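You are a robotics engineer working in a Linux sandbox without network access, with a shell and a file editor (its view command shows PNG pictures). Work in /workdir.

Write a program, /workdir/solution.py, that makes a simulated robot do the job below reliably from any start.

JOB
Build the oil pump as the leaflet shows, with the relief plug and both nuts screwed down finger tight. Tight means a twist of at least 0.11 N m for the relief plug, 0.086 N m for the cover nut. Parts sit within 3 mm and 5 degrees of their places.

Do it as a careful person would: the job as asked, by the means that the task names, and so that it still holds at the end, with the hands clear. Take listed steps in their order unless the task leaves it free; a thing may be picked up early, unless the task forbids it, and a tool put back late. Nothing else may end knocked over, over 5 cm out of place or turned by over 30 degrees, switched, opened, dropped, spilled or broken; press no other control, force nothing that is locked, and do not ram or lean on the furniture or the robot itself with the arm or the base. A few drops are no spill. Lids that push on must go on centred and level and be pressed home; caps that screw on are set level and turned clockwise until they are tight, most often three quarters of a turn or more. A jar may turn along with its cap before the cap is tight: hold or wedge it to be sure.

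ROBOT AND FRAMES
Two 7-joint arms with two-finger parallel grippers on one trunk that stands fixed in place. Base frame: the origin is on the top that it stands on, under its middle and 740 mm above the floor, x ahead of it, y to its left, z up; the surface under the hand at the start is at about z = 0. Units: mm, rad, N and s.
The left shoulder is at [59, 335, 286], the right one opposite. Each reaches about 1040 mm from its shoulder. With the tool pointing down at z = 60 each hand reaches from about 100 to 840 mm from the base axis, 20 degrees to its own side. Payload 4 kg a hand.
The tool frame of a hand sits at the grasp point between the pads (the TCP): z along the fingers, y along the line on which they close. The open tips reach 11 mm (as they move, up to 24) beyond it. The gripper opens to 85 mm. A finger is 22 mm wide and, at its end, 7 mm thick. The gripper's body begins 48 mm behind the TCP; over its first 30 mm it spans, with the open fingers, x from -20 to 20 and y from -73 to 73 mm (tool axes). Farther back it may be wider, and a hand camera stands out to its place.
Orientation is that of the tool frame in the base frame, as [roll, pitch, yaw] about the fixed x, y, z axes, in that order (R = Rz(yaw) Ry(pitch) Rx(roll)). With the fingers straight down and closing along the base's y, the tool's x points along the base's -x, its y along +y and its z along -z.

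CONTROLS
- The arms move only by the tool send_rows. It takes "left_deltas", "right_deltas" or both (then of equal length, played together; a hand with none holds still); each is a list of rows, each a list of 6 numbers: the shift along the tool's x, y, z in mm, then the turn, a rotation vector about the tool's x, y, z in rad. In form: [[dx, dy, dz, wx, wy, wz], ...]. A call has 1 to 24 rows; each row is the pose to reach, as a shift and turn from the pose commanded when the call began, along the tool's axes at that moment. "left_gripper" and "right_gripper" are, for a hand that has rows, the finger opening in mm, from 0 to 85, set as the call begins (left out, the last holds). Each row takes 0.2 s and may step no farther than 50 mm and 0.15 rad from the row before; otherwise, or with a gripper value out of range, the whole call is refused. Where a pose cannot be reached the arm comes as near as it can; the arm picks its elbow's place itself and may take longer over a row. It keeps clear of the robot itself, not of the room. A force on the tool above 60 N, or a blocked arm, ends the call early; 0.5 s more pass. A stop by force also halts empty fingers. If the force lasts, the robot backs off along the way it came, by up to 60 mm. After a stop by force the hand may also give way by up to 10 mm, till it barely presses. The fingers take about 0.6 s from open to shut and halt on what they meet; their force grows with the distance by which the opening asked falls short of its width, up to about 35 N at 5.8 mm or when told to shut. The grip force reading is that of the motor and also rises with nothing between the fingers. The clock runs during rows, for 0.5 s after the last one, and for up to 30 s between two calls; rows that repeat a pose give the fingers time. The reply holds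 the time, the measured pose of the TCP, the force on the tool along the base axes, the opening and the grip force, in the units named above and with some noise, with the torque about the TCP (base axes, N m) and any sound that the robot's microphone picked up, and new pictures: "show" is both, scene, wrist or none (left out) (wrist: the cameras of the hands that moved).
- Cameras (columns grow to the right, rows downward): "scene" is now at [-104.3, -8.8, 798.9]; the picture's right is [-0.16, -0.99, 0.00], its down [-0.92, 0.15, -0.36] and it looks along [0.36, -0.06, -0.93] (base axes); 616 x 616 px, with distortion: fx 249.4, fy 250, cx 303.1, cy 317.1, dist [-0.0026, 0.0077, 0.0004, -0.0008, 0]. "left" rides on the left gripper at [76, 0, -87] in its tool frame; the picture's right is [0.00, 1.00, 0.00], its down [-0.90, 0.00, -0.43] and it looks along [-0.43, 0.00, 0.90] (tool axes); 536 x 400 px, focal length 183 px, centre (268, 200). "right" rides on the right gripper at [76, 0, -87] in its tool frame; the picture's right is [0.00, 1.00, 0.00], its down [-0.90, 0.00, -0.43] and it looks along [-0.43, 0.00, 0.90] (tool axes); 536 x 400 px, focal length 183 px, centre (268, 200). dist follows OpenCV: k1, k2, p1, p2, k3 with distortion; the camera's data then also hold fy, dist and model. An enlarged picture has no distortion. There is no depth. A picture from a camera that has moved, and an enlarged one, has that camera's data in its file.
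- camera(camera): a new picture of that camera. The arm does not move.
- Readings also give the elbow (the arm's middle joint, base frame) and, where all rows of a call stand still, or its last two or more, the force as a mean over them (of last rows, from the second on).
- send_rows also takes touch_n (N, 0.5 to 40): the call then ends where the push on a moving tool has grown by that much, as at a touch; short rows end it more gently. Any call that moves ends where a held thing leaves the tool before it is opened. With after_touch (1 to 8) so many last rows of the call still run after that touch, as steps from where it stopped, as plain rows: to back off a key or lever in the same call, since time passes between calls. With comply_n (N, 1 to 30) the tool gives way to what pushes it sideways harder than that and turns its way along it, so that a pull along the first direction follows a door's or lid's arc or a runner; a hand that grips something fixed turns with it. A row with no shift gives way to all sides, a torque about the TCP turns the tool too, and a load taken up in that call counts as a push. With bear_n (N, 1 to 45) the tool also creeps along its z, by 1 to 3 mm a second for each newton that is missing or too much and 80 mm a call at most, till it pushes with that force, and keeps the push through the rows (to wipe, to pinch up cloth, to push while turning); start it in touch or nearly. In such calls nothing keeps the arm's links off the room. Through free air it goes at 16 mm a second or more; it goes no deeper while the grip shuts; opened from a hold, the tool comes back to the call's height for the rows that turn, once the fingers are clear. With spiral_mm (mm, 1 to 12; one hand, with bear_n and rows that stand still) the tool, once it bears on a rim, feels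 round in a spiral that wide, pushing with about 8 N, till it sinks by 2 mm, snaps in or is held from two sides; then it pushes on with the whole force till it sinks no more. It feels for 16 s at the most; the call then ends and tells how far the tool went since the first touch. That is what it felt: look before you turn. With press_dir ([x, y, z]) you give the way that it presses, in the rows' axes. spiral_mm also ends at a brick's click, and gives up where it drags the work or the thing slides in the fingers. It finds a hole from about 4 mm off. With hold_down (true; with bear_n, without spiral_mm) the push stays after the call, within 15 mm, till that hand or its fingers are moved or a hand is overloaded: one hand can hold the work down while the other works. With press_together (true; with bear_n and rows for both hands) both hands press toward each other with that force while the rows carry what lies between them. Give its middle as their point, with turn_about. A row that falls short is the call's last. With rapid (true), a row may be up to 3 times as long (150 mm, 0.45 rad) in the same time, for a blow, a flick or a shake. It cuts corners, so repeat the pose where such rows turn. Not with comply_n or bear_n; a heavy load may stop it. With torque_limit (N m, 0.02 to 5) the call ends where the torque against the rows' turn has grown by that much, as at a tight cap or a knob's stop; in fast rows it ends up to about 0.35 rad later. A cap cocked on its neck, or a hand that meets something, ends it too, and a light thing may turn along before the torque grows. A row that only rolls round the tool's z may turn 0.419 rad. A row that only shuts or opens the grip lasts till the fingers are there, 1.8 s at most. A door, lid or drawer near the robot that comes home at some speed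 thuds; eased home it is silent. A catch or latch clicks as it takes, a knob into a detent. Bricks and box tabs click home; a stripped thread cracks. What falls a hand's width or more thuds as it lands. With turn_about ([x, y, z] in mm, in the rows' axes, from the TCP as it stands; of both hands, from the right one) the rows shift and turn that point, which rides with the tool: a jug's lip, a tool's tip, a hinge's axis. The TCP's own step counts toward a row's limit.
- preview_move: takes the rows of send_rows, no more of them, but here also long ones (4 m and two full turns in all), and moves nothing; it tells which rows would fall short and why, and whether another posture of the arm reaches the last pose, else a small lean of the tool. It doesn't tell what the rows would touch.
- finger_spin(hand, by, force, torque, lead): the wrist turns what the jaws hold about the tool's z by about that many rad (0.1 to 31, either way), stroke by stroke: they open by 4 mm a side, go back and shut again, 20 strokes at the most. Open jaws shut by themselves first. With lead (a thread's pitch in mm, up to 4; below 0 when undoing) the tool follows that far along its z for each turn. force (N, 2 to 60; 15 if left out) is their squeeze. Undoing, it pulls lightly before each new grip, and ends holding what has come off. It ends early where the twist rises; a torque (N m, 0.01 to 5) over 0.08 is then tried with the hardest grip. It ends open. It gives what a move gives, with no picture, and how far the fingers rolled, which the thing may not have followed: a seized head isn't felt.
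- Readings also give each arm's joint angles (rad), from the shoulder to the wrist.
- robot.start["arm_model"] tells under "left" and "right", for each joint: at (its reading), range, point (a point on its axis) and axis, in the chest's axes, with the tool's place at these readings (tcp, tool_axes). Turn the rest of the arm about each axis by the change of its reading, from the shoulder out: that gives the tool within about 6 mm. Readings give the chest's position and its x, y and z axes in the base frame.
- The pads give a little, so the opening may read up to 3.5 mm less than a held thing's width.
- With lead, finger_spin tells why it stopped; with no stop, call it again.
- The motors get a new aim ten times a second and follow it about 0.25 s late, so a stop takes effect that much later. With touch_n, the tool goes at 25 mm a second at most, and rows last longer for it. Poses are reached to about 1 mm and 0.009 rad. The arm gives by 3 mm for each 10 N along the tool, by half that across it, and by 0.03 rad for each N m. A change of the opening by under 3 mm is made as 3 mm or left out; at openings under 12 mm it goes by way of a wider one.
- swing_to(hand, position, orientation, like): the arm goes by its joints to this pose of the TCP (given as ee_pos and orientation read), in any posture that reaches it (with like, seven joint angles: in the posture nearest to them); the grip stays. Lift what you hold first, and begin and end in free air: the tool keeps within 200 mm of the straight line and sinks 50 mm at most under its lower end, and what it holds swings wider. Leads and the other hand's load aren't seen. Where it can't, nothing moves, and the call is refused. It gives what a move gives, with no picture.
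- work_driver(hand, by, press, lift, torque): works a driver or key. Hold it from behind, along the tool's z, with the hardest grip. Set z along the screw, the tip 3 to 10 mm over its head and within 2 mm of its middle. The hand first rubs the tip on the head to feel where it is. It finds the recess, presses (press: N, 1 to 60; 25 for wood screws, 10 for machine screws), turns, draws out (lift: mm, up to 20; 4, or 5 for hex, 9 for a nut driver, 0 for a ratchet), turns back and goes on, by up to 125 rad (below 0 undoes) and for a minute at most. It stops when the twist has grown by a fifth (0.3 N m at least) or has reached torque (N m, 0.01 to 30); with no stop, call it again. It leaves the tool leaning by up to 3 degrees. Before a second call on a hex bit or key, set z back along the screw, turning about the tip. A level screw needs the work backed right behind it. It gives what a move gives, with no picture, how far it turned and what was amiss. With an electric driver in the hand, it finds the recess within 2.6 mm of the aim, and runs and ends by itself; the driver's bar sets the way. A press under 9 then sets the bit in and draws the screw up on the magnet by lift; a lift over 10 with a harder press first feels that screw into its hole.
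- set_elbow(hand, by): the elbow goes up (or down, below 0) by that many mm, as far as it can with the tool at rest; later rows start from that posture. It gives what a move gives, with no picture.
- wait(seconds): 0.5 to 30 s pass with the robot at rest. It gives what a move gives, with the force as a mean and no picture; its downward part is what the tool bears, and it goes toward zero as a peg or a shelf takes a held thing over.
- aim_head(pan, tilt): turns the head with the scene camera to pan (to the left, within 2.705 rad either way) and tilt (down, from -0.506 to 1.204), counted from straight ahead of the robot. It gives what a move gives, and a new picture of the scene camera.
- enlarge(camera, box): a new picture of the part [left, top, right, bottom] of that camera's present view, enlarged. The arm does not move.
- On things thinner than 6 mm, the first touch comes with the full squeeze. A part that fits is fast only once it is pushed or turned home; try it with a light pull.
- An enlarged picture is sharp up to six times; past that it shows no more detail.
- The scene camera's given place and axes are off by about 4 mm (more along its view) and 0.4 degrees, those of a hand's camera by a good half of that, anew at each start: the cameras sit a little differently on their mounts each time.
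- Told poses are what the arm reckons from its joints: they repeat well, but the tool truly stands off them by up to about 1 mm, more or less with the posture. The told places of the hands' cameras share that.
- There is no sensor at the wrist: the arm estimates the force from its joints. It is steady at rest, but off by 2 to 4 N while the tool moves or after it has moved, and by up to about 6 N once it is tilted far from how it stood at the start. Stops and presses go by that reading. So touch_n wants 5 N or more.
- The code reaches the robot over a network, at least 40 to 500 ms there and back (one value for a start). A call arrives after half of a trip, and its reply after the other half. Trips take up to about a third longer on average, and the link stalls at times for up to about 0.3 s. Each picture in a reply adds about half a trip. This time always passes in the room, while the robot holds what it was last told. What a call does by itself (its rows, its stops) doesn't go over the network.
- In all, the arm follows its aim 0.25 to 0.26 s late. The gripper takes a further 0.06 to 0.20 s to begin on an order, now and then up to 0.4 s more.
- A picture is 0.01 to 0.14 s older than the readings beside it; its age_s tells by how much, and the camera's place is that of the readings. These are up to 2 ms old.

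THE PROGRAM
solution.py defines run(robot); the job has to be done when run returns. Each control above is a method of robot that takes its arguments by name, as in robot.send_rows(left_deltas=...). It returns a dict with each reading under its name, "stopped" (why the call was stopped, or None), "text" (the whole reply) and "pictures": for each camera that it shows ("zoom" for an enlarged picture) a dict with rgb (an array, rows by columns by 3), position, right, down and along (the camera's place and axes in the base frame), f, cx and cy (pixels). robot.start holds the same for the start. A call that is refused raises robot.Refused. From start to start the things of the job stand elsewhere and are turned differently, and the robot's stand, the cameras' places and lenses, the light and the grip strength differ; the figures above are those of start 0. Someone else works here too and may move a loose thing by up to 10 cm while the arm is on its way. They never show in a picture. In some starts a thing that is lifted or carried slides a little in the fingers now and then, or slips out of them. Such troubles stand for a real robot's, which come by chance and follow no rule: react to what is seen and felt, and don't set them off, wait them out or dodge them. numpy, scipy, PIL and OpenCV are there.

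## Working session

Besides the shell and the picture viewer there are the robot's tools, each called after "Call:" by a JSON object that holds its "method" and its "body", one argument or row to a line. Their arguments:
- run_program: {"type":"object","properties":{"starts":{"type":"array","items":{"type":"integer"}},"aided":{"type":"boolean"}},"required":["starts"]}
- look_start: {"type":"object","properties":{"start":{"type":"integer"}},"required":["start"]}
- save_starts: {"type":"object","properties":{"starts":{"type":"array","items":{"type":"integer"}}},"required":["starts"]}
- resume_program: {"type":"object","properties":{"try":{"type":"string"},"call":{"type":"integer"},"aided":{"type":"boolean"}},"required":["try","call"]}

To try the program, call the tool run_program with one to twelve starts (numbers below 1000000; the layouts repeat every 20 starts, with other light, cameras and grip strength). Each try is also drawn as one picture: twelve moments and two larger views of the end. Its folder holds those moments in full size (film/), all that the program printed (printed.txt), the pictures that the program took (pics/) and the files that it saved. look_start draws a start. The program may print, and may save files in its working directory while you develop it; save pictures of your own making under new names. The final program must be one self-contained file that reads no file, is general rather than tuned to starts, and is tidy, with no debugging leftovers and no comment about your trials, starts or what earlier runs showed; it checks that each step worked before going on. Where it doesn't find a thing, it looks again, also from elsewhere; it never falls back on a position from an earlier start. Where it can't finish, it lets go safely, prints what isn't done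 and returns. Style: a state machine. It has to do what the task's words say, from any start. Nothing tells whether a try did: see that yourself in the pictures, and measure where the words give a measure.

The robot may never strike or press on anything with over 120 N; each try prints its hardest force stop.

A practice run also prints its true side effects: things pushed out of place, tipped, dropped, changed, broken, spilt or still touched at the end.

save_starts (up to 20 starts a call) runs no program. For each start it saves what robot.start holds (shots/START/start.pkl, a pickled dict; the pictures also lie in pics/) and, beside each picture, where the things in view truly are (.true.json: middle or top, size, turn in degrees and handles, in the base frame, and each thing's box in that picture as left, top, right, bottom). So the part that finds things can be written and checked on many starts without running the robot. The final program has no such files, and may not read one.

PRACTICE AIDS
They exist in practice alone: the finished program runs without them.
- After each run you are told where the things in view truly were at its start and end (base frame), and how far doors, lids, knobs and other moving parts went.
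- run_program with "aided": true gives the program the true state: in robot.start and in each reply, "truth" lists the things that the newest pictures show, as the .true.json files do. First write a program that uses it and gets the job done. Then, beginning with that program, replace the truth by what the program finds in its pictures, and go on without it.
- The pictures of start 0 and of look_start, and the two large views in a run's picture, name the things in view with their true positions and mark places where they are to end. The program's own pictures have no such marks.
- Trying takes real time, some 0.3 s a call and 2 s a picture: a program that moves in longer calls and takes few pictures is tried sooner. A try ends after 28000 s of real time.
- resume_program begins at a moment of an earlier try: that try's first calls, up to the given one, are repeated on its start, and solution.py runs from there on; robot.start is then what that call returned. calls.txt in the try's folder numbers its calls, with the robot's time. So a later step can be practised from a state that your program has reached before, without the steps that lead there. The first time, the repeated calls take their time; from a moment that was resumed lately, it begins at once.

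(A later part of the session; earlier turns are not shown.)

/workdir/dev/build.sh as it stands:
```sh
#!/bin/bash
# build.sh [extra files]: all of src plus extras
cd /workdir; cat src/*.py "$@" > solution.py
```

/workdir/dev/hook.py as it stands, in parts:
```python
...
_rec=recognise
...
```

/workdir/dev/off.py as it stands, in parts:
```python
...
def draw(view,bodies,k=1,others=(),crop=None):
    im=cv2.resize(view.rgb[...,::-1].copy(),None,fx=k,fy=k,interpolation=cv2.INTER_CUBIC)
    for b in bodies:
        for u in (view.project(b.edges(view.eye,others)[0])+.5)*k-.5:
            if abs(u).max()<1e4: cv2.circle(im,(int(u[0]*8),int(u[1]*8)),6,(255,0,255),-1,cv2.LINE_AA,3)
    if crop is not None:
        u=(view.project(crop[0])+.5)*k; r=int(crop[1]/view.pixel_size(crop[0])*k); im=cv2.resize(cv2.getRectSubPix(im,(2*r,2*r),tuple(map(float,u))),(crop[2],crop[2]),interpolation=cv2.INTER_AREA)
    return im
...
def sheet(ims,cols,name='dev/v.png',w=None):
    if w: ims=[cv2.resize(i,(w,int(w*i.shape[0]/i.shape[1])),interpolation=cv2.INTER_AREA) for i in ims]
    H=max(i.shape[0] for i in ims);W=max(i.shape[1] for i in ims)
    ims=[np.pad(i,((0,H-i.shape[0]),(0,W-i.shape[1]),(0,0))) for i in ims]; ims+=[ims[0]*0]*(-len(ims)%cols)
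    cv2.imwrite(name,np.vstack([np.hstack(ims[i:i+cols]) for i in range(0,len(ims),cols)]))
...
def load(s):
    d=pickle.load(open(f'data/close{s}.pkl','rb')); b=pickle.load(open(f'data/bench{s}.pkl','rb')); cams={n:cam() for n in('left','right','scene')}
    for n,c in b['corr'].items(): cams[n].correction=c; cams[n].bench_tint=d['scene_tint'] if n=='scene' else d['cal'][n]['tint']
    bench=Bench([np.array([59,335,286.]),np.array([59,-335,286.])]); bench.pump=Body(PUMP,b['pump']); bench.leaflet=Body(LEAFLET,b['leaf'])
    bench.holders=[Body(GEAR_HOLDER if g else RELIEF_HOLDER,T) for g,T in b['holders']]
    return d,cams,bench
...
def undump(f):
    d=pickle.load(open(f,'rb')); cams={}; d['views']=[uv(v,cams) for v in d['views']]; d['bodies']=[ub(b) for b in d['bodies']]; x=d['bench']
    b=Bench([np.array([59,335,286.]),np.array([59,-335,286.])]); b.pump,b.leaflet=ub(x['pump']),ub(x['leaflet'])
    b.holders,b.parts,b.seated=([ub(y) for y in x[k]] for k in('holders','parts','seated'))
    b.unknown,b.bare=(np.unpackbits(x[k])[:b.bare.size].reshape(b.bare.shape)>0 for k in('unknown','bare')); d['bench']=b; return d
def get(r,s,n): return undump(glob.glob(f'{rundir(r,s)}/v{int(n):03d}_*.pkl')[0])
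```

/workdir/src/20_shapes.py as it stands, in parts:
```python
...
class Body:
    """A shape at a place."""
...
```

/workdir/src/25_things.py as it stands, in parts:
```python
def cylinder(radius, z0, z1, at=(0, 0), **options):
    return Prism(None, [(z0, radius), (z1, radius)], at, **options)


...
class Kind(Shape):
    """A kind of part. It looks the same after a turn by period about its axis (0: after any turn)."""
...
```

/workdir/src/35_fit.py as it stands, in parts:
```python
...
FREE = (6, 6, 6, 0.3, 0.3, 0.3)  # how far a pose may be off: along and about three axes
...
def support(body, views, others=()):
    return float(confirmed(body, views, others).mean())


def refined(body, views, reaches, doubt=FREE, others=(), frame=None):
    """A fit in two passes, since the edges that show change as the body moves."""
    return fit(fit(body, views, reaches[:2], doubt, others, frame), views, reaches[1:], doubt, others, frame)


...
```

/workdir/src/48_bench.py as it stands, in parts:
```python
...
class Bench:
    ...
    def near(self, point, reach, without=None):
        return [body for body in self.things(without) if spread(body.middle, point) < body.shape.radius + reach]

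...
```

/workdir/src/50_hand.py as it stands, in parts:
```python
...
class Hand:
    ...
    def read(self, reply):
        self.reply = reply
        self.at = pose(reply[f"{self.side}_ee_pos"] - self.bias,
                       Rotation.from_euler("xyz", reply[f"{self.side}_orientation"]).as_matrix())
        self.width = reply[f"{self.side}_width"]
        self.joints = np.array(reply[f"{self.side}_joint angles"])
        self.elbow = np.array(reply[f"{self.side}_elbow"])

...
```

```bash
cd /workdir && cat src/60_plan.py src/65_close.py dev/hook.py dev/res.sh dev/lg.sh
```

```text
# ----------------------------------------------------------------------------- the steps of the job

@dataclass(frozen=True)
class Step:
    """A part and its seat. The heights are those of the part's foot."""
    kind: Kind
    at: tuple  # in the pump's frame
    entry: float  # where it first fits something closely
    inside: float  # under this it is past all that can catch it
    let_go: float  # the fingers have to follow it this far
    home: float
    rim: float  # the level that the finger tips have to stay over
    lead: float = 0.0  # the pitch of its thread
    torque: float = 0.0  # the twist that it is tightened with, in N m

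    @property
    def hover(self):
        """Where it is lined up."""
        return max(self.entry, BODY_TOP) + 7

    def entered(self, part, pump):
        """Whether a part sits in the mouth of its seat or deeper."""
        foot = apply(inverse(pump.pose), part.pose[:3, 3])
        return spread(foot, self.at) < 2 and self.home - 2 < foot[2] < self.entry + 1


STEPS = (Step(DRIVE, DRIVE_AT, 44, 27, 20, 18, BODY_TOP + 2),
         Step(IDLER, IDLER_AT, BODY_TOP, 50, 45, 32, BODY_TOP),
         Step(PLUNGER, TOWER_AT, TOWER_TOP, 66.8, 65.6, 18, TOWER_TOP),
         Step(SPRING, TOWER_AT, TOWER_TOP, 66, 62, 38, TOWER_TOP),
         Step(PLUG, TOWER_AT, TOWER_TOP, 78, 71.6, 71.6, TOWER_TOP + 1, lead=1.5, torque=0.19),
         Step(COVER, (0, 0), 104, 65, BODY_TOP, BODY_TOP, BODY_TOP + 9),
         *[Step(NUT, at, STUD_TOP, 72, 65, 65, 66.7, lead=1.25, torque=0.15) for at in STUDS_AT])


def seat_poses(step, bench):
    """The poses that a part may have when it is home."""
    turns = np.arange(24) * TURN / 24
    if step.kind is COVER:
        turns = [0.0]
    elif step.kind is IDLER:
        drive = next(part for part in bench.seated if part.shape is DRIVE)
        turns = PITCH * (np.arange(10) + 0.5) - heading((inverse(bench.pump.pose) @ drive.pose)[:3, 0])
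    return [bench.pump.pose @ pose([*step.at, step.home], rot(UP * turn)) for turn in turns]


def at_height(T, z):
    return pose([*T[:2, 3], z], T[:3, :3])


# ----------------------------------------------------------------------------- grips

@dataclass(frozen=True)
class Handle:
    """A stretch of a part's axis where the pads can hold it, closing from count directions."""
    low: float
    high: float
    width: float
    count: int
    first: float = 0.0
    at: tuple = (0, 0)
    firm: bool = True


HANDLES = {DRIVE: [Handle(40, 72, 12, 24)],
           IDLER: [Handle(0, 25, 38.4, 10, PITCH / 2)],
           PLUNGER: [Handle(1, 20, 14, 24)],
           SPRING: [Handle(0, 32, 13, 24)],
           PLUG: [Handle(8.7, 19.5, 22, 6, TURN / 12), Handle(8.7, 19.5, 25.4, 6, firm=False),
                  Handle(0, 8.7, 16, 12, firm=False)],
           COVER: [Handle(8, 28, 26, 24, at=DRIVE_AT)],
           NUT: [Handle(1.7, 12, 13.1, 6, TURN / 12), Handle(0, 12, 16.8, 12, firm=False)]}
RIGHTS_ITSELF = {NUT: 0.62, PLUG: 0.18, IDLER: 0.2}  # the tilt from which a part that is let go comes to stand
STEEPEST = 1.06  # the most that the tool leans from the vertical


@dataclass(eq=False)
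class Grip:
    tool: np.ndarray  # the tool's pose in the part's frame
    width: float
    cost: float
    axial: bool  # on the part's axis and on its flats, as is needed to screw it in

    @cached_property
    def corners(self):
        """The corners of the finger tips in the part's frame."""
        return apply(self.tool, np.c_[rectangle(PAD_HALF, self.width / 2 + 7), np.full(4, tip_reach(self.width))])


@lru_cache(maxsize=None)
def pad_places(handle, lean):
    """Where the middle of a handle may lie on the pads, as (aside, depth, cost). Much of it should be covered."""
    along = np.linspace(-0.5, 0.5, 61) * (handle.high - handle.low)
    places = []
    for aside, depth in itertools.product(np.arange(-4, 5) * 3.5, np.arange(-7, 16.1, 1.5)):
        x, z = aside + along * np.sin(lean), depth + along * np.cos(lean)
        covered = np.ptp(along) * np.mean((abs(x) < PAD_HALF - 1.5) & (z > 1.0) & (z < PAD_LENGTH - 2))
        if covered > 4.2 and (handle.width < 30 or not aside):
            places.append((aside, depth, 8 / min(covered, 16) + 0.5 * abs(np.sin(lean)) + abs(aside) / 12))
    return places


def grips(part):
    """The ways to hold a part as it lies, with the fingers closing about level and pointing down enough."""
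    up, lowest = part.pose[2, :3], part.lowest - part.pose[2, 3]
    for handle in HANDLES[part.shape]:
        turns = handle.first + np.arange(handle.count) * TURN / handle.count
        slopes = [abs(level(turn) @ up) for turn in turns]
        for (turn, slope), lean in itertools.product(zip(turns, slopes), np.arange(-11, 13) * TURN / 24):
            axes = rot(level(turn) * -lean) @ downward(turn + np.pi / 2)
            if slope > (0.45 if abs(up[2]) > 0.87 else min(slopes) + 0.1) or axes[:, 2] @ up > -np.cos(STEEPEST):
                continue
            for aside, depth, cost in pad_places(handle, lean):
                place = [*handle.at, (handle.low + handle.high) / 2] - axes @ [aside, 0, tip_reach(handle.width) - depth]
                grip = Grip(pose(place, axes), handle.width, cost + 0.3 * (not handle.firm),
                            handle.firm and not lean and not aside)
                if (grip.corners @ up).min() > lowest + 1.2:
                    yield grip


# ----------------------------------------------------------------------------- planning one move of a part

HOVER = 45.0  # how far back along its fingers a hand waits and looks before it takes a part
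RELEASE = 8.0  # how much the fingers open to let go


@dataclass(eq=False)
class Plan:
    """A hand takes a part with a grip and brings it to a target: its seat, or a better place on the bench."""
    hand: Hand
    part: Body
    grip: Grip
    opening: float
    targets: Iterator  # of (cost, pose), the best first
    seats: bool

    @property
    def grasp(self):
        return self.part.pose @ self.grip.tool


def backed(T, distance):
    return T @ pose([0, 0, -distance])


def finger_room(bench, T, openings, without=None):
    """The least room round an empty hand at a pose with some openings."""
    skins = [gripper_skin(round(opening)) for opening in openings]
    return min(bench.room(apply(T, points), gaps, without) for points, gaps in skins)


def pose_cost(hand, bench, T, opening, room):
    """What speaks against working at a pose: the arm's strain, little room, unknown things."""
    strain = max(hand.strain(T), hand.strain(backed(T, HOVER)))
    if strain >= 1 or room < 1.0:
        return None
    return 1.5 * strain ** 2 + 2.0 / room + 10 * bench.risk(hand.skin(T, opening)[0])


def grasp_cost(hand, bench, part, grip):
    """The cost of taking a part with a grip and the opening to come with, or None."""
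    T = part.pose @ grip.tool
    if hand.strain(T) >= 1:
        return None
    options = []
    for slack in (7.0, 4.5, 2.5):
        opening = grip.width + 2 * slack
        room = finger_room(bench, T, (opening, grip.width), part)
        if room >= 1.0:
            points, gaps = hand.skin(T, opening)
            room = min(room, 2 * (part.distance(points) - gaps).min(),
                       *[finger_room(bench, backed(T, back), [opening], part) for back in (15, HOVER)])
            cost = pose_cost(hand, bench, T, opening, room)
            if cost is not None:
                options.append((cost + 3.0 / slack, opening))
                if room > 4:
                    break
    if not options:
        return None
    cost, opening = min(options)
    eye = apply(backed(T, HOVER), hand.mount[:3, 3])
    return cost + bench.hidden(apply(part.pose, part.shape.points[::12]), eye, part).mean(), opening


def good_targets(hand, bench, part, grip, targets):
    """Of some (cost, target, pose when let go) for a part in a grip, yields (cost, target) for the usable ones."""
    roll = hand.posture(part.pose @ grip.tool)[3]
    opening = grip.width + RELEASE

    def judge(option):
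        target, T = option
        cost = pose_cost(hand, bench, T, opening, finger_room(bench, T, (opening, grip.width), part))
        return None if cost is None else (cost, target)

    options = [(cost + hand.strain(T) ** 2 + 0.1 * abs(hand.posture(T)[3] - roll), (target, T))
               for cost, target, letting_go in targets for T in [letting_go @ grip.tool] if hand.strain(T) < 1]
    return cheapest_first(options, judge, 3)


def plans(hands, bench, part, seats, usable, targets):
    """Plans for a part, the best first. usable gives a further cost for a grip or None, targets the places to try."""
    costs = [(grip.cost + cost, grip) for grip in grips(part) for cost in [usable(grip)] if cost is not None]
    tips = {width: box_skin([(-PAD_HALF, PAD_HALF), (width / 2 + 2.5, width / 2 + 9.5), (-15, 0)], 12) + UP * tip_reach(width)
            for width in {grip.width for _, grip in costs}}
    points = [apply(part.pose @ grip.tool, np.r_[tips[grip.width], tips[grip.width] * [1, -1, 1]]) for _, grip in costs]
    rooms = bench.distances(np.concatenate(points), part, 5.0).reshape(len(costs), -1).min(1) if costs else []
    options = [(cost + 2 * (1 + part.pose[2, :3] @ grip.tool[:3, 2]) + rank, (hand, grip))
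               for (cost, grip), room in zip(costs, rooms) if room >= 1.0 for hand, rank in hands]

    def judge(option):
        hand, grip = option
        grasp = grasp_cost(hand, bench, part, grip)
        places = grasp and good_targets(hand, bench, part, grip, targets(hand, grip))
        first = places and next(places, None)
        return first and (grasp[0] + first[0], Plan(hand, part, grip, grasp[1], itertools.chain([first], places), seats))

    return cheapest_first(options, judge)


def seating_plans(hands, bench, part, step):
    """Plans that bring a part straight to its seat."""
    homes = [(0.0, home, at_height(home, step.let_go)) for home in seat_poses(step, bench)]

    def usable(grip):
        lean = np.arccos(np.clip(-grip.tool[2, 2], -1, 1))
        if lean > 0.8 or step.lead and not grip.axial or grip.corners[:, 2].min() + step.let_go < step.rim + 1.0:
            return None
        return 1.5 * lean

    def targets(hand, grip):
        """For a thread, those with the wrist wound back."""
        return [entry for entry in homes if not step.lead or hand.roll_sign * hand.posture(entry[2] @ grip.tool)[3] < -1.1]

    return plans(hands, bench, part, True, usable, targets)


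def ease_of_taking(hands, place, axis):
    """The least strain with which one of some hands can take a part at a place, to bring it upright."""
    lean = swing(UP, axis) / 2
    turn = heading(axis) if np.linalg.norm(lean) > 0.5 else None
    poses = [pose(place + 40 * UP, downward(0))] if turn is None else [
        pose(place + 30 * UP, rot(lean) @ downward(turn + side)) for side in (0, np.pi)]
    return min(hand.strain(T, any_roll=turn is None) for hand in hands for T in poses)


def staging_plans(hands, bench, part, seaters, lying):
    """Plans that stand or lay a part on a bare place within easy reach of a hand that can seat it."""
    kind = part.shape
    places = sorted(((cost + 3 * ease_of_taking(seaters, place, UP), place) for cost, place in bench.free_places(part)),
                    key=lambda entry: entry[0])

    def leaned(grip):
        """The cost of letting go of the part, and its rotation then if the fingers close along y."""
        axes = grip.tool[:3, :3]
        lean = np.arctan2(axes[2, 0], -axes[2, 2])
        lean = wrap(lean, np.pi) if kind.two_ended else lean
        for share in np.linspace(0, 1, 4):
            tool_lean = lean - np.sign(lean) * (np.pi / 2 if lying else share * RIGHTS_ITSELF.get(kind, 0.0))
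            rotation = downward(0) @ rot([0, tool_lean, 0]) @ axes.T
            clear = (grip.corners @ rotation[2]).min() - (kind.corners @ rotation[2]).min()
            if abs(tool_lean) < STEEPEST and clear > 1.2 and (abs(lean) > 0.5 or not lying):
                return 2 * (1 - np.cos(tool_lean)) + 0.5 * share, rotation
        return None, None

    def targets(hand, grip):
        rotation = leaned(grip)[1]
        for cost, place in [entry for entry in places if 200 < spread(entry[1], hand.shoulder) < 680][:6]:
            for turn in yaws(12):
                T = resting(kind, turn @ rotation, place).pose
                later = ease_of_taking(seaters, place, T[:3, 2] if lying else UP)
                if later < 0.9:
                    yield cost + 3 * later ** 2, T, T

    return plans(hands, bench, part, False, lambda grip: leaned(grip)[0], targets)


def plans_for(hands, seaters, bench, part, step):
    """Plans for the next move of a part, as (cost, plan): to its seat if that is easy, else to a better place."""
    direct = seating_plans([entry for entry in hands if entry[0] in seaters], bench, part, step)
    hard = []
    for cost, plan in itertools.islice(direct, 300):
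        if cost > 6.5:
            hard.append((cost, plan))
            break
        yield cost, plan
    for lying, further in ((False, 2.5), (True, 6.0)):
        for cost, plan in itertools.islice(staging_plans(hands, bench, part, seaters, lying), 300):
            if hard and hard[0][0] < cost + further:
                yield hard.pop()
            yield cost + further, plan
    yield from itertools.chain(hard, direct)


# ----------------------------------------------------------------------------- measuring at close range

CAMERA_DOUBT = (2, 2, 3, 0.004, 0.004, 0.004)
HEAD_DOUBT = (4, 4, 6, 0.007, 0.007, 0.007)
NEARLY_FIXED = (1.2, 1.2, 0.01, 1e-4, 1e-4, 0.006)
RESTING = (3, 3, 0.3, 0.01, 0.01, 0.15)
GRIPPED = (0.5, 0.2, 1.0, 0.004, 0.02, 0.02)  # in the tool's axes
SLID = (3, 0.3, 4, 0.005, 0.2, 0.1)
SEATED = (0.5, 0.5, 3, 0.01, 0.01, 0.2)


def calibrate(pump, views):
    """The pump as some views of one hand's camera show it. Corrects that camera's place on its mount."""
    pump = fit(pump, views, (10, 6, 4), FLAT)
    for reaches in ((4, 3, 2, 1), (1, 0.6, 0.5)):
        pump = fit(pump, views, reaches, FLAT, camera_doubt=CAMERA_DOUBT)
    return pump


def find_in_hand(hand, view, others):
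    """The load as a view shows it, where it was gripped or else slid along the pads, as (support, body)."""
    held, pads = hand.held, hand.at @ pose(UP * (tip_reach(hand.width) - 8))
    firm = best_fit([held], [view], (1.2, 0.8, 0.6), GRIPPED, others, pads)
    slides = itertools.product((-4, 0, 4), (-2, 2, 6, 10), (-0.25, 0, 0.25))
    guesses = [held.at(pads @ pose([x, 0, z], rot([0, turn, 0])) @ inverse(pads) @ held.pose) for x, z, turn in slides]
    slid = best_fit(guesses, [view], CLOSE, SLID, others, pads)
    return slid if slid[0] > firm[0] + 0.06 else firm


def find_in_seat(step, home, views, others):
    """A part at or over its seat, as (support, body)."""
    kind = step.kind
    turns = yaws(8, kind.period) if kind.period and kind is not COVER else [np.eye(3)]
    heights = np.arange(0, step.entry - step.home + 3, 1.5)[:, None] * UP
    guesses = search(kind, [home[:3, :3] @ turn for turn in turns], home[:3, 3], heights, views, 1.0, others,
                     keep=3, colour=kind.colour)
    return best_fit([Body(kind, home)] + guesses, views, (1.5, 1.0, 0.8, 0.6), SEATED, others)



# ---- development hooks
import pickle,time,os,traceback
np.set_printoptions(precision=2,suppress=True,linewidth=220)
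CLK=[0.0,0]; JOB=[]
def log(*a): open('log.txt','a').write(f'{CLK[0]:6.1f} '+' '.join(f'{x:.2f}' if isinstance(x,float) else str(x) for x in a)+'\n')
VIEWS=[]
_enl=Camera.enlarge
def _enlarge(self,place,point,radius,in_front=()):
    v=_enl(self,place,point,radius,in_front); v.n=len(VIEWS); VIEWS.append(0); return v
Camera.enlarge=_enlarge
def pk(v): return dict(pic={k:x for k,x in v.picture.items() if k!='rgb'},png=cv2.imencode('.png',v.rgb)[1],told=v.told,clear=np.packbits(v.clear),cam=v.camera.name,corr=v.camera.correction,tint=v.camera.bench_tint,n=v.n)
SH={PUMP:'PUMP',LEAFLET:'LEAFLET',GEAR_HOLDER:'GEAR_HOLDER',RELIEF_HOLDER:'RELIEF_HOLDER',DRIVE:'DRIVE',IDLER:'IDLER',PLUNGER:'PLUNGER',SPRING:'SPRING',PLUG:'PLUG',COVER:'COVER',NUT:'NUT'}
def pb(b): return b and (SH[b.shape],b.pose)
def pbench():
    b=JOB[0].bench; return dict(pump=pb(b.pump),leaflet=pb(b.leaflet),holders=[pb(x) for x in b.holders],parts=[pb(x) for x in b.parts],seated=[pb(x) for x in b.seated],unknown=np.packbits(b.unknown),bare=np.packbits(b.bare))
def dump(tag,views,bodies,**more):
    pickle.dump(dict(tag=tag,views=[pk(v) for v in views],bodies=[pb(b) for b in bodies],bench=pbench(),**more),open(f'v{views[0].n:03d}_{tag}.pkl','wb'))
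def deg(R): return np.degrees(rotvec(R))
def desc(b): return b and f'{b.shape.name.split()[-1]} {b.middle} t{np.degrees(np.arccos(np.clip(b.axis[2],-1,1))):.0f}'
_read=Hand.read
def _rd(self,reply):
    _read(self,reply); CLK[0]=reply['clock']
    for k in reply:
        if any(w in k for w in('sound','hear','left the','micro')): log('  !!',k,reply[k])
Hand.read=_rd
def _reaches(self,poses):
    some = [poses[int(k)] for k in np.linspace(0, len(poses) - 1, min(len(poses), 24))]
    t=self.robot.preview_move(**{f"{self.side}_deltas": self.rows(some)})["text"]
    if 'fall short' in t: log('  PREVIEW',poses[-1][:3,3],t[:260].replace('\n',' '))
    return 'fall short' not in t
Hand.reaches=_reaches
_send=Hand.send
def _sd(self,poses,opening=None,**o):
    e=_send(self,poses,opening,**o)
    if e or o or self.load:
        d=inverse(poses[-1])@self.at; x=[f'{k}: {v}' for k,v in self.reply.items() if not k.startswith(('left_','right_','chest','head','text','clock','pictures','truth','stopped','left joints','right joints'))]
        foot=apply(inverse(JOB[0].bench.pump.pose),self.held.pose[:3,3]) if self.load else self.at[:3,3]
        log('   send',len(poses),','.join(o),'foot' if self.load else 'at',foot,'err',d[:3,3],deg(d[:3,:3]),'w',float(self.width),'F',np.array(self.reply[f'{self.side}_ft_force']),(e or '').replace('the force on the tool changed by as much as was asked','TOUCH').split('; the comm')[0][:120],*x)
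    return e
Hand.send=_sd
_spin=Hand.spin
def _sp(self,*a):
    r=_spin(self,*a); log('   spin',a,'foot',apply(inverse(JOB[0].bench.pump.pose),self.held.pose[:3,3]),'tilt',float(np.degrees(np.arccos(-self.at[2,2]))),'w',float(self.width),self.reply.get('fingers rolled'),self.reply.get('strokes'),self.reply['stopped']); return r
Hand.spin=_sp
_rec=recognise
def recognise(spot,views,bench):
    b=_rec(spot,views,bench); log('  spot',views[0].n,spot.kinds[0].name.split()[-1],spot.middle,float(spot.merit),'->',desc(b),support(b,views,bench.near(b.middle,80)) if b else '')
    dump('rec',views,[b],spot=([SH[k] for k in spot.kinds],spot.middle,spot.merit,spot.reach)); return b
_cal=calibrate
def calibrate(p,views):
    b=_cal(p,views); c=views[0].camera.correction; log('  cal',views[0].n,b.pose[:3,3],float(np.degrees(heading(b.pose[:3,0]))),support(b,views),c[:3,3],deg(c[:3,:3])); dump('cal',views,[b]); return b
_fih=find_in_hand
def find_in_hand(hand,view,others):
    q,b=_fih(hand,view,others); h=hand.held; A=hand.at[:3,:3]
    log('  in hand',view.n,q,support(h,[view],others),'shift',(b.middle-h.middle)@A,'turn',deg(b.pose[:3,:3]@h.pose[:3,:3].T)@A); dump('hand',[view],[b,h],at=hand.at,width=hand.width); return q,b
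_fis=find_in_seat
def find_in_seat(step,home,views,others):
    q,b=_fis(step,home,views,others); d=inverse(JOB[0].bench.pump.pose)@b.pose
    log('  in seat',views[0].n,q,d[:3,3]-[*step.at,step.home],'turn',deg(b.pose[:3,:3]@home[:3,:3].T),'colour',colour_share(b,views,others)); dump('seat',views,[b],home=home,step=STEPS.index(step)); return q,b
_bf=best_fit
def best_fit(bodies,views,reaches,doubt,others=(),frame=None):
    q,b=_bf(bodies,views,reaches,doubt,others,frame)
    if doubt is RESTING: log('  hover',views[0].n,q,b.middle-bodies[0].middle,deg(b.pose[:3,:3]@bodies[0].pose[:3,:3].T)); dump('hover',views,[b,bodies[0]])
    return q,b
_fit=fit
def fit(body,views,reaches,doubt=FREE,others=(),frame=None,camera_doubt=None):
    b=_fit(body,views,reaches,doubt,others,frame,camera_doubt)
    if doubt is NEARLY_FIXED: log('  pump',support(b,views,others),(b.pose@inverse(body.pose)@frame-frame)[:3,3],deg(b.pose[:3,:3]@body.pose[:3,:3].T)[2:])
    return b
_ns=Job.note_spots
def _note(self,views):
    n=len(self.spots); _ns(self,views); log('  spots',views[0].n,[(s.kinds[0].name.split()[-1][:5],*map(int,s.middle[:2]),round(float(s.merit),1)) for s in self.spots[n:]][:24]); dump('spots',views,[])
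Job.note_spots=_note
def _wrap(name):
    f=getattr(Job,name)
    def g(self):
        if name not in('find','search'): log(name.upper(),self.steps[0].kind.name if self.steps else '',self.hand and self.hand.side)
        try: r=f(self)
        except Exception as e:
            log('TROUBLE',name,repr(e)[:300])
            if not isinstance(e,(Trouble,self.robot.Refused)): log(traceback.format_exc())
            raise
        if name=='choose':
            p=self.plan; T=p.grasp; log('  plan',p.hand.side,'seat' if p.seats else 'STAGE',desc(p.part),'lean',float(np.degrees(np.arccos(np.clip(-T[2,2],-1,1)))),'w',p.grip.width,float(p.opening),'tips',float(p.grip.corners[:,2].min()))
        return r
    setattr(Job,name,g)
for _s in State:
    if _s is not State.END: _wrap(_s.name.lower())
import io,zlib,base64,copy
class Counting:
    def __init__(s,r): s.r=r; s.start=r.start; s.Refused=r.Refused
    def __getattr__(s,k):
        def call(**a):
            out=getattr(s.r,k)(**a); CLK[1]+=1; return out
        return call
def freeze(job):
    class P(pickle.Pickler):
        def persistent_id(s,o):
            if o is job.robot: return 'robot'
            if isinstance(o,Shape): return SH.get(o) or ('POST' if o is POST else 'COLUMN')
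            if o is job.overview: return 'list'
            if o is job.head_aims: return 'aims'
            if o is job.bench.cells: return 'cells'
            if isinstance(o,Step): return f'step{STEPS.index(o)}'
            if isinstance(o,np.ndarray) and o.ndim==3 and o.dtype==np.uint8: return f'zeros{o.shape}'
            if isinstance(o,Iterator): return 'iter'
    b=io.BytesIO(); P(b).dump(job.__dict__); return zlib.compress(b.getvalue())
def thaw(data,robot):
    class U(pickle.Unpickler):
        def find_class(s,m,n): return globals()[n] if n in('Hand','Camera','Bench','Body','Plan','Grip','Spot') else super().find_class(m,n)
        def persistent_load(s,k):
            if k.startswith('zeros'): return np.zeros(eval(k[5:]),np.uint8)
            if k.startswith('step'): return STEPS[int(k[4:])]
            return dict(robot=robot,list=[],aims=itertools.cycle(HEAD_AIMS),iter=iter(()),cells=Bench([]).cells).get(k,globals().get(k))
    j=Job.__new__(Job); j.__dict__.update(U(io.BytesIO(zlib.decompress(data))).load()); return j
def _keep(name):
    f=getattr(Job,name)
    def g(self):
        try: open(f's{CLK[1]:04d}_{name}.z','wb').write(freeze(self))
        except Exception as e: log('freeze failed',repr(e))
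        return f(self)
    setattr(Job,name,g)
for _s in('find','choose','seat','screw','check','set_down'): _keep(_s)
def run(robot):
    t0=time.time(); robot=Counting(robot); first=State.START
    if 'FROZEN' in globals(): j=thaw(base64.b64decode(FROZEN[0]),robot); first=State[FROZEN[1]]; CLK[1]=FROZEN[2]
    else: j=Job(robot)
    JOB.append(j)
    if 'experiment' in globals(): experiment(j)
    else: j.run(first)
    print(f'clock {CLK[0]:.0f} views {len(VIEWS)} real {time.time()-t0:.0f}')
#!/bin/bash
# res.sh rundir call state [extras]
cd /workdir; f=$(printf "runs/$1/s%04d_$3.z" $2); echo "FROZEN=('$(base64 -w0 $f)','${3^^}',$2)" > /tmp/frozen.py; shift 3
dev/build.sh dev/hook.py /tmp/frozen.py "$@"
#!/bin/bash
# lg.sh run start from to : compact log between robot times
awk -v a=${3:-0} -v b=${4:-99999} '$1+0>=a && $1+0<=b' /workdir/runs/$(printf %03d $1)_start$2/log.txt | grep -v -E "freeze|CHOOSE|GRASP|CARRY|SEAT|CHECK|SCREW|send 1  foot" | sed -e 's/bear_n,press_dir/BEAR/' -e 's/err \[[^]]*\] \[[^]]*\]//' -e 's/  */ /g' -e 's/\[ /[/g' | cut -c1-${5:-190}
```

```bash
cd /workdir && cat dev/off.py dev/show.py dev/ed.py; ls runs | tail -8; ls runs/024_start1 | head -150 | tr '\n' ' '; grep -h "in hand" runs/024_start*/log.txt | cut -c1-120
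```

```text
"""offline helpers"""
import pickle,glob,time,types,sys
for f in sorted(glob.glob('src/*.py')): exec(compile(open(f).read(),f,'exec'))
def cam(lens=None):
    c=Camera.__new__(Camera); c.correction=np.eye(4); c.bench_tint=np.zeros(2); c.lens=lens; return c
def draw(view,bodies,k=1,others=(),crop=None):
    im=cv2.resize(view.rgb[...,::-1].copy(),None,fx=k,fy=k,interpolation=cv2.INTER_CUBIC)
    for b in bodies:
        for u in (view.project(b.edges(view.eye,others)[0])+.5)*k-.5:
            if abs(u).max()<1e4: cv2.circle(im,(int(u[0]*8),int(u[1]*8)),6,(255,0,255),-1,cv2.LINE_AA,3)
    if crop is not None:
        u=(view.project(crop[0])+.5)*k; r=int(crop[1]/view.pixel_size(crop[0])*k); im=cv2.resize(cv2.getRectSubPix(im,(2*r,2*r),tuple(map(float,u))),(crop[2],crop[2]),interpolation=cv2.INTER_AREA)
    return im
PAL={'red':(0,0,255),'blue':(255,80,0),'brass':(0,255,255),'grey':(200,200,200),'bench':(40,70,100)}
def classes(view):
    im=np.zeros_like(view.rgb)
    for n,m in view.colours.items():
        if n in PAL: im[m]=PAL[n]
    return im
def sheet(ims,cols,name='dev/v.png',w=None):
    if w: ims=[cv2.resize(i,(w,int(w*i.shape[0]/i.shape[1])),interpolation=cv2.INTER_AREA) for i in ims]
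    H=max(i.shape[0] for i in ims);W=max(i.shape[1] for i in ims)
    ims=[np.pad(i,((0,H-i.shape[0]),(0,W-i.shape[1]),(0,0))) for i in ims]; ims+=[ims[0]*0]*(-len(ims)%cols)
    cv2.imwrite(name,np.vstack([np.hstack(ims[i:i+cols]) for i in range(0,len(ims),cols)]))
def label(im,t,y=14): return cv2.putText(np.ascontiguousarray(im),str(t),(3,y),0,.5,(255,255,255),1,cv2.LINE_AA)
def survey(s):
    d=pickle.load(open(f'data/survey{s}.pkl','rb')); c=cam(d['scene']); w=View(d['wide'],c)
    c.learn_bench(w,lattice((150,500,0),10)+[270,0,0])
    return d,c,w,[View(t,c) for t in d['tiles']]
def unpack(v,cams,opening=85):
    p,bits,name=v
    if name=='scene':
        w=View(p,cams[name]); w.clear=np.unpackbits(bits)[:w.clear.size].reshape(w.clear.shape)>0; return w
    w=View(p,cams[name],[apply(p['tool'],q) for q,_ in gripper_pieces(opening)[:11]])
    w.told[:3,3]=apply(p['tool'],[76,0,-87])
    return w
SETS=[2,3,4,5,6,9,10,11,12,13,14,18]
def load(s):
    d=pickle.load(open(f'data/close{s}.pkl','rb')); b=pickle.load(open(f'data/bench{s}.pkl','rb')); cams={n:cam() for n in('left','right','scene')}
    for n,c in b['corr'].items(): cams[n].correction=c; cams[n].bench_tint=d['scene_tint'] if n=='scene' else d['cal'][n]['tint']
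    bench=Bench([np.array([59,335,286.]),np.array([59,-335,286.])]); bench.pump=Body(PUMP,b['pump']); bench.leaflet=Body(LEAFLET,b['leaf'])
    bench.holders=[Body(GEAR_HOLDER if g else RELIEF_HOLDER,T) for g,T in b['holders']]
    return d,cams,bench
def ub(b): return b and Body(globals()[b[0]],b[1])
def uv(d,cams):
    c=cams.setdefault(d['cam'],cam()); c.correction=d['corr'].copy(); c.bench_tint=d['tint']; c.name=d['cam']
    v=View(dict(d['pic'],rgb=cv2.imdecode(d['png'],1)),c); v.told=d['told']; v.clear=np.unpackbits(d['clear'])[:v.clear.size].reshape(v.clear.shape)>0; v.n=d['n']; return v
def rundir(r,s=None): return sorted(glob.glob(f'runs/{int(r):03d}_start{s if s is not None else "*"}'))[0]
def undump(f):
    d=pickle.load(open(f,'rb')); cams={}; d['views']=[uv(v,cams) for v in d['views']]; d['bodies']=[ub(b) for b in d['bodies']]; x=d['bench']
    b=Bench([np.array([59,335,286.]),np.array([59,-335,286.])]); b.pump,b.leaflet=ub(x['pump']),ub(x['leaflet'])
    b.holders,b.parts,b.seated=([ub(y) for y in x[k]] for k in('holders','parts','seated'))
    b.unknown,b.bare=(np.unpackbits(x[k])[:b.bare.size].reshape(b.bare.shape)>0 for k in('unknown','bare')); d['bench']=b; return d
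def get(r,s,n): return undump(glob.glob(f'{rundir(r,s)}/v{int(n):03d}_*.pkl')[0])
"""show.py run start n[,n..] [cols] [width] [raw]"""
exec(open('dev/off.py').read())
r,s=sys.argv[1:3]; ims=[]; raw=len(sys.argv)>6
for n in sys.argv[3].split(','):
    d=get(r,s,n); b=d['bench']
    for v in d['views']:
        bodies=[x for x in d['bodies'][:1] if x]; im=cv2.resize(v.rgb[...,::-1].copy(),None,fx=2,fy=2,interpolation=cv2.INTER_CUBIC)
        if not raw:
          for body,col,oth in [(x,(255,0,255),b.things()) for x in bodies]+([(b.pump,(0,255,0),bodies+b.seated)] if d['tag']!='cal' else []):
            P=seen_edges(body,v,oth)[0]
            for u in (v.project(P)+.5)*2-.5: cv2.circle(im,(int(u[0]*8),int(u[1]*8)),9,col,-1,cv2.LINE_AA,3)
        ims.append(label(im,f"{v.n} {d['tag']}",20))
sheet(ims,int(sys.argv[4]) if len(sys.argv)>4 else 2,w=int(sys.argv[5]) if len(sys.argv)>5 else 750)
def sub(f,a,b):
    s=open(f).read(); assert s.count(a)==1,(f,a,s.count(a)); open(f,'w').write(s.replace(a,b))
def cut(f,a,b,new):
    s=open(f).read(); i=s.index(a); j=s.index(b,i) if b else len(s); open(f,'w').write(s[:i]+new+s[j:])
020_start0
021_start0
022_start0
023_start0
024_start0
024_start1
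024_start7
024_start8
calls.txt film film.png log.txt pics printed.txt s0042_find.z s0052_find.z s0063_find.z s0073_find.z s0083_find.z s0092_find.z s0103_find.z s0117_find.z s0126_choose.z s0126_find.z s0133_seat.z s0139_check.z s0146_choose.z s0146_find.z s0154_seat.z s0160_check.z s0167_choose.z s0167_find.z s0175_set_down.z s0179_find.z s0190_choose.z s0190_find.z s0197_seat.z s0203_check.z s0210_choose.z s0210_find.z s0217_seat.z s0252_set_down.z s0256_find.z s0267_choose.z s0267_find.z s0275_seat.z s0287_check.z s0294_choose.z s0295_check.z s0301_choose.z s0302_check.z s0308_choose.z s0309_check.z s0315_choose.z s0315_find.z s0323_seat.z s0331_screw.z s0335_check.z s0342_choose.z s0342_find.z s0349_set_down.z s0353_find.z s0364_choose.z s0364_find.z s0371_seat.z s0377_check.z s0384_choose.z s0384_find.z s0391_seat.z s0399_screw.z s0404_check.z s0411_choose.z s0411_find.z s0418_seat.z s0426_screw.z s0431_check.z solution.py v001_spots.pkl v007_cal.pkl v012_cal.pkl v017_rec.pkl v020_rec.pkl v024_rec.pkl v028_rec.pkl v031_rec.pkl v034_rec.pkl v038_rec.pkl v042_rec.pkl v045_hover.pkl v046_hand.pkl v047_seat.pkl v049_hover.pkl v050_hand.pkl v051_seat.pkl v053_hover.pkl v054_hand.pkl v055_rec.pkl v058_hover.pkl v059_hand.pkl v060_seat.pkl v062_hover.pkl v063_hand.pkl v064_hand.pkl v065_hand.pkl v066_hand.pkl v067_hand.pkl v068_hand.pkl v069_hand.pkl v070_rec.pkl v073_hover.pkl v074_hand.pkl v075_hand.pkl v076_seat.pkl v078_seat.pkl v080_seat.pkl v082_seat.pkl v084_hover.pkl v085_hand.pkl v086_seat.pkl v088_hover.pkl v089_hand.pkl v090_rec.pkl v093_hover.pkl v094_hand.pkl v095_seat.pkl v097_hover.pkl v098_hand.pkl v099_seat.pkl v101_hover.pkl v102_hand.pkl v103_seat.pkl  283.1   in hand 45 0.71 0.70 shift [-0.04 -0.07 -0.03] turn [ 0.   -0.05  0.13]
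 324.1   in hand 49 0.78 0.71 shift [-0.33 -0.15  0.18] turn [-0.11  0.17  0.08]
 370.8   in hand 53 0.72 0.70 shift [-0.28  0.03  0.14] turn [ 0.08 -0.16 -0.01]
 462.9   in hand 69 0.75 0.68 shift [-0.33 -0.2   0.62] turn [ 0.07 -0.31  0.  ]
 497.7   in hand 73 0.80 0.63 shift [-0.4  -0.35  0.19] turn [0.02 0.39 0.23]
 658.0   in hand 77 0.86 0.69 shift [ 0.06 -0.17  0.69] turn [ 0.12 -0.56 -0.62]
 705.2   in hand 81 0.71 0.65 shift [-0.25 -0.19  0.03] turn [ 0.01 -0.42 -0.39]
 919.3   in hand 85 0.70 0.67 shift [-0.2  -0.21  0.43] turn [ 0.03 -0.44 -0.32]
 256.0   in hand 46 0.66 0.47 shift [-0.16 -0.37 -0.11] turn [ 0.29 -0.33 -0.27]
 291.3   in hand 50 0.68 0.62 shift [-0.25  0.16  0.15] turn [-0.01  0.29  0.03]
 328.6   in hand 54 0.68 0.67 shift [-0.15  0.06  0.34] turn [-0.02 -0.17  0.12]
 364.4   in hand 59 0.79 0.75 shift [ 0.1  -0.16 -0.25] turn [ 0.05  0.43 -0.07]
 392.5   in hand 63 0.78 0.67 shift [-4.95  0.14  8.3 ] turn [-0.16  5.74  3.93]
 394.6   in hand 64 0.77 0.76 shift [-0.11  0.1   0.17] turn [-0.06  0.16 -0.02]
 422.8   in hand 65 0.75 0.45 shift [-1.15 -0.36 -0.99] turn [ 0.11  7.61 -1.72]
 424.9   in hand 66 0.76 0.75 shift [-0.02 -0.08  0.12] turn [ 0.01 -0.07  0.36]
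 453.2   in hand 67 0.74 0.51 shift [-2.4  -0.04 -0.18] turn [ 0.09 -1.44 -0.2 ]
 455.2   in hand 68 0.72 0.72 shift [ 0.05  0.12 -0.1 ] turn [-0.07 -0.15 -0.07]
 487.5   in hand 69 0.75 0.66 shift [-0.38 -0.09 -0.02] turn [-0.  -1.   0.4]
 528.0   in hand 74 0.76 0.61 shift [-3.09 -0.35  4.44] turn [0.04 2.92 1.39]
 530.0   in hand 75 0.78 0.71 shift [0.07 0.27 0.09] turn [-0.1  -0.08 -0.32]
 610.1   in hand 85 0.82 0.69 shift [ 0.07 -0.09  0.6 ] turn [ 0.    0.52 -0.11]
 782.5   in hand 89 0.83 0.75 shift [-0.21 -0.17  0.4 ] turn [ 0.03 -0.89 -0.  ]
 823.8   in hand 94 0.87 0.52 shift [-0.6   0.05  0.52] turn [ 0.06  1.01 -0.61]
 857.5   in hand 98 0.72 0.70 shift [-0.19 -0.02  0.06] turn [ 0.02 -0.44 -0.58]
1060.2   in hand 102 0.60 0.58 shift [-0.23  0.12  0.4 ] turn [-0.01 -0.51 -0.14]
 261.6   in hand 45 0.72 0.70 shift [ 0.12 -0.09  0.07] turn [ 0.03 -0.04  0.01]
 297.1   in hand 49 0.82 0.64 shift [ 0.34 -0.17  0.44] turn [-0.04  0.3   0.3 ]
 336.8   in hand 53 0.72 0.69 shift [ 0.05 -0.16  0.09] turn [0.08 0.2  0.1 ]
 370.5   in hand 57 0.71 0.65 shift [-0.32 -0.15 -0.12] turn [ 0.05 -0.53 -0.03]
 399.4   in hand 61 0.86 0.68 shift [-0.09 -0.36  0.55] turn [ 0.01 -0.28 -0.07]
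 583.5   in hand 70 0.86 0.79 shift [-0.1   0.18  0.36] turn [ 0.04 -0.44 -0.68]
 622.3   in hand 74 0.72 0.72 shift [-0.05  0.19  0.17] turn [-0.02 -0.31  0.11]
 862.6   in hand 83 0.86 0.85 shift [-0.16  0.08  0.22] turn [-0.01 -0.36  0.17]
 238.5   in hand 44 0.71 0.43 shift [-0.    0.43  0.06] turn [-0.31 -0.27  0.59]
 273.8   in hand 48 0.74 0.49 shift [-0.58 -0.34 -0.02] turn [ 0.01 -0.03  0.08]
 310.6   in hand 52 0.77 0.75 shift [-0.08  0.08  0.29] turn [ 0.01 -0.03 -0.08]
 342.7   in hand 56 0.71 0.60 shift [-0.14  0.11  0.88] turn [-0.09 -0.25 -0.04]
 382.2   in hand 60 0.81 0.56 shift [ 0.52 -0.01  0.11] turn [ 0.   -0.48 -0.03]
 526.9   in hand 64 0.87 0.75 shift [-0.33  0.19  0.52] turn [ 0.02 -1.08 -0.46]
 567.1   in hand 68 0.79 0.73 shift [-0.15  0.21  0.22] turn [-0.   -0.24  0.29]
 782.6   in hand 72 0.64 0.55 shift [-0.26  0.22 -0.04] turn [ 0.01 -0.44  0.37]
```

```bash
cd /workdir && cat > dev/t20.py <<'E'
exec(open('dev/off.py').read())
fs=[f for f in sorted(glob.glob('runs/024_start*/v*_rec.pkl')) if (pickle.load(open(f,'rb'))['bodies'][0] or [0])[0]=='SPRING']
ds=[undump(f) for f in fs]; print(fs)
for ro,ri,L in itertools.product((5.9,6.1,6.3,6.5),(4.2,4.4,4.6,4.8),(32,)):
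    K=Kind("s","blue",0,[cylinder(ro,0,L),cylinder(ri,0,L,hole=True)],True); q=[]
    for d in ds:
        b=Body(K,d['bodies'][0].pose); o=d['bench'].near(b.middle,80); b=refined(b,d['views'],(1.5,1,.8,.6),FREE,o); q.append(support(b,d['views'],o))
    print(ro,ri,L,np.round(q,2),round(np.mean(q),3))
ims=[]
for d in ds[:3]:
    for v in d['views']: ims.append(draw(v,[],3,crop=(d['bodies'][0].middle,22,480)))
sheet(ims,3)
E
python3 dev/t20.py; cat shots/0/pics/*scene*.true.json 2>/dev/null | python3 -c "
import json,sys
d=json.load(sys.stdin)
for x in (d if isinstance(d,list) else d.get('things',d)): print(x)" | grep -i spring
```

```text
['runs/024_start0/v020_rec.pkl', 'runs/024_start0/v065_rec.pkl', 'runs/024_start1/v034_rec.pkl', 'runs/024_start1/v070_rec.pkl', 'runs/024_start7/v036_rec.pkl', 'runs/024_start8/v032_rec.pkl']
5.9 4.2 32 [0.69 0.7  0.69 0.7  0.72 0.74] 0.708
5.9 4.4 32 [0.72 0.72 0.7  0.72 0.73 0.76] 0.724
5.9 4.6 32 [0.71 0.7  0.69 0.71 0.74 0.76] 0.716
5.9 4.8 32 [0.67 0.67 0.65 0.68 0.7  0.73] 0.684
6.1 4.2 32 [0.86 0.82 0.84 0.83 0.83 0.85] 0.837
6.1 4.4 32 [0.89 0.84 0.85 0.84 0.85 0.87] 0.855
6.1 4.6 32 [0.88 0.82 0.84 0.83 0.85 0.86] 0.846
6.1 4.8 32 [0.84 0.78 0.8  0.8  0.82 0.83] 0.812
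6.3 4.2 32 [0.9  0.85 0.87 0.85 0.85 0.84] 0.861
6.3 4.4 32 [0.92 0.86 0.88 0.87 0.87 0.85] 0.876
6.3 4.6 32 [0.91 0.85 0.87 0.86 0.86 0.85] 0.867
6.3 4.8 32 [0.88 0.81 0.84 0.82 0.84 0.83] 0.835
6.5 4.2 32 [0.79 0.76 0.75 0.74 0.74 0.72] 0.75
6.5 4.4 32 [0.81 0.77 0.76 0.76 0.75 0.73] 0.764
6.5 4.6 32 [0.8  0.76 0.76 0.75 0.76 0.73] 0.759
6.5 4.8 32 [0.76 0.72 0.73 0.71 0.73 0.7 ] 0.725
{'name': 'relief spring', 'centre': [440.0, -20.0, 16.0], 'size': [13.0, 13.0, 32.0], 'yaw': 156.0, 'tilt': 0, 'foot_top_z': [0.0, 32.0], 'box': [279, 252, 283, 260]}
```

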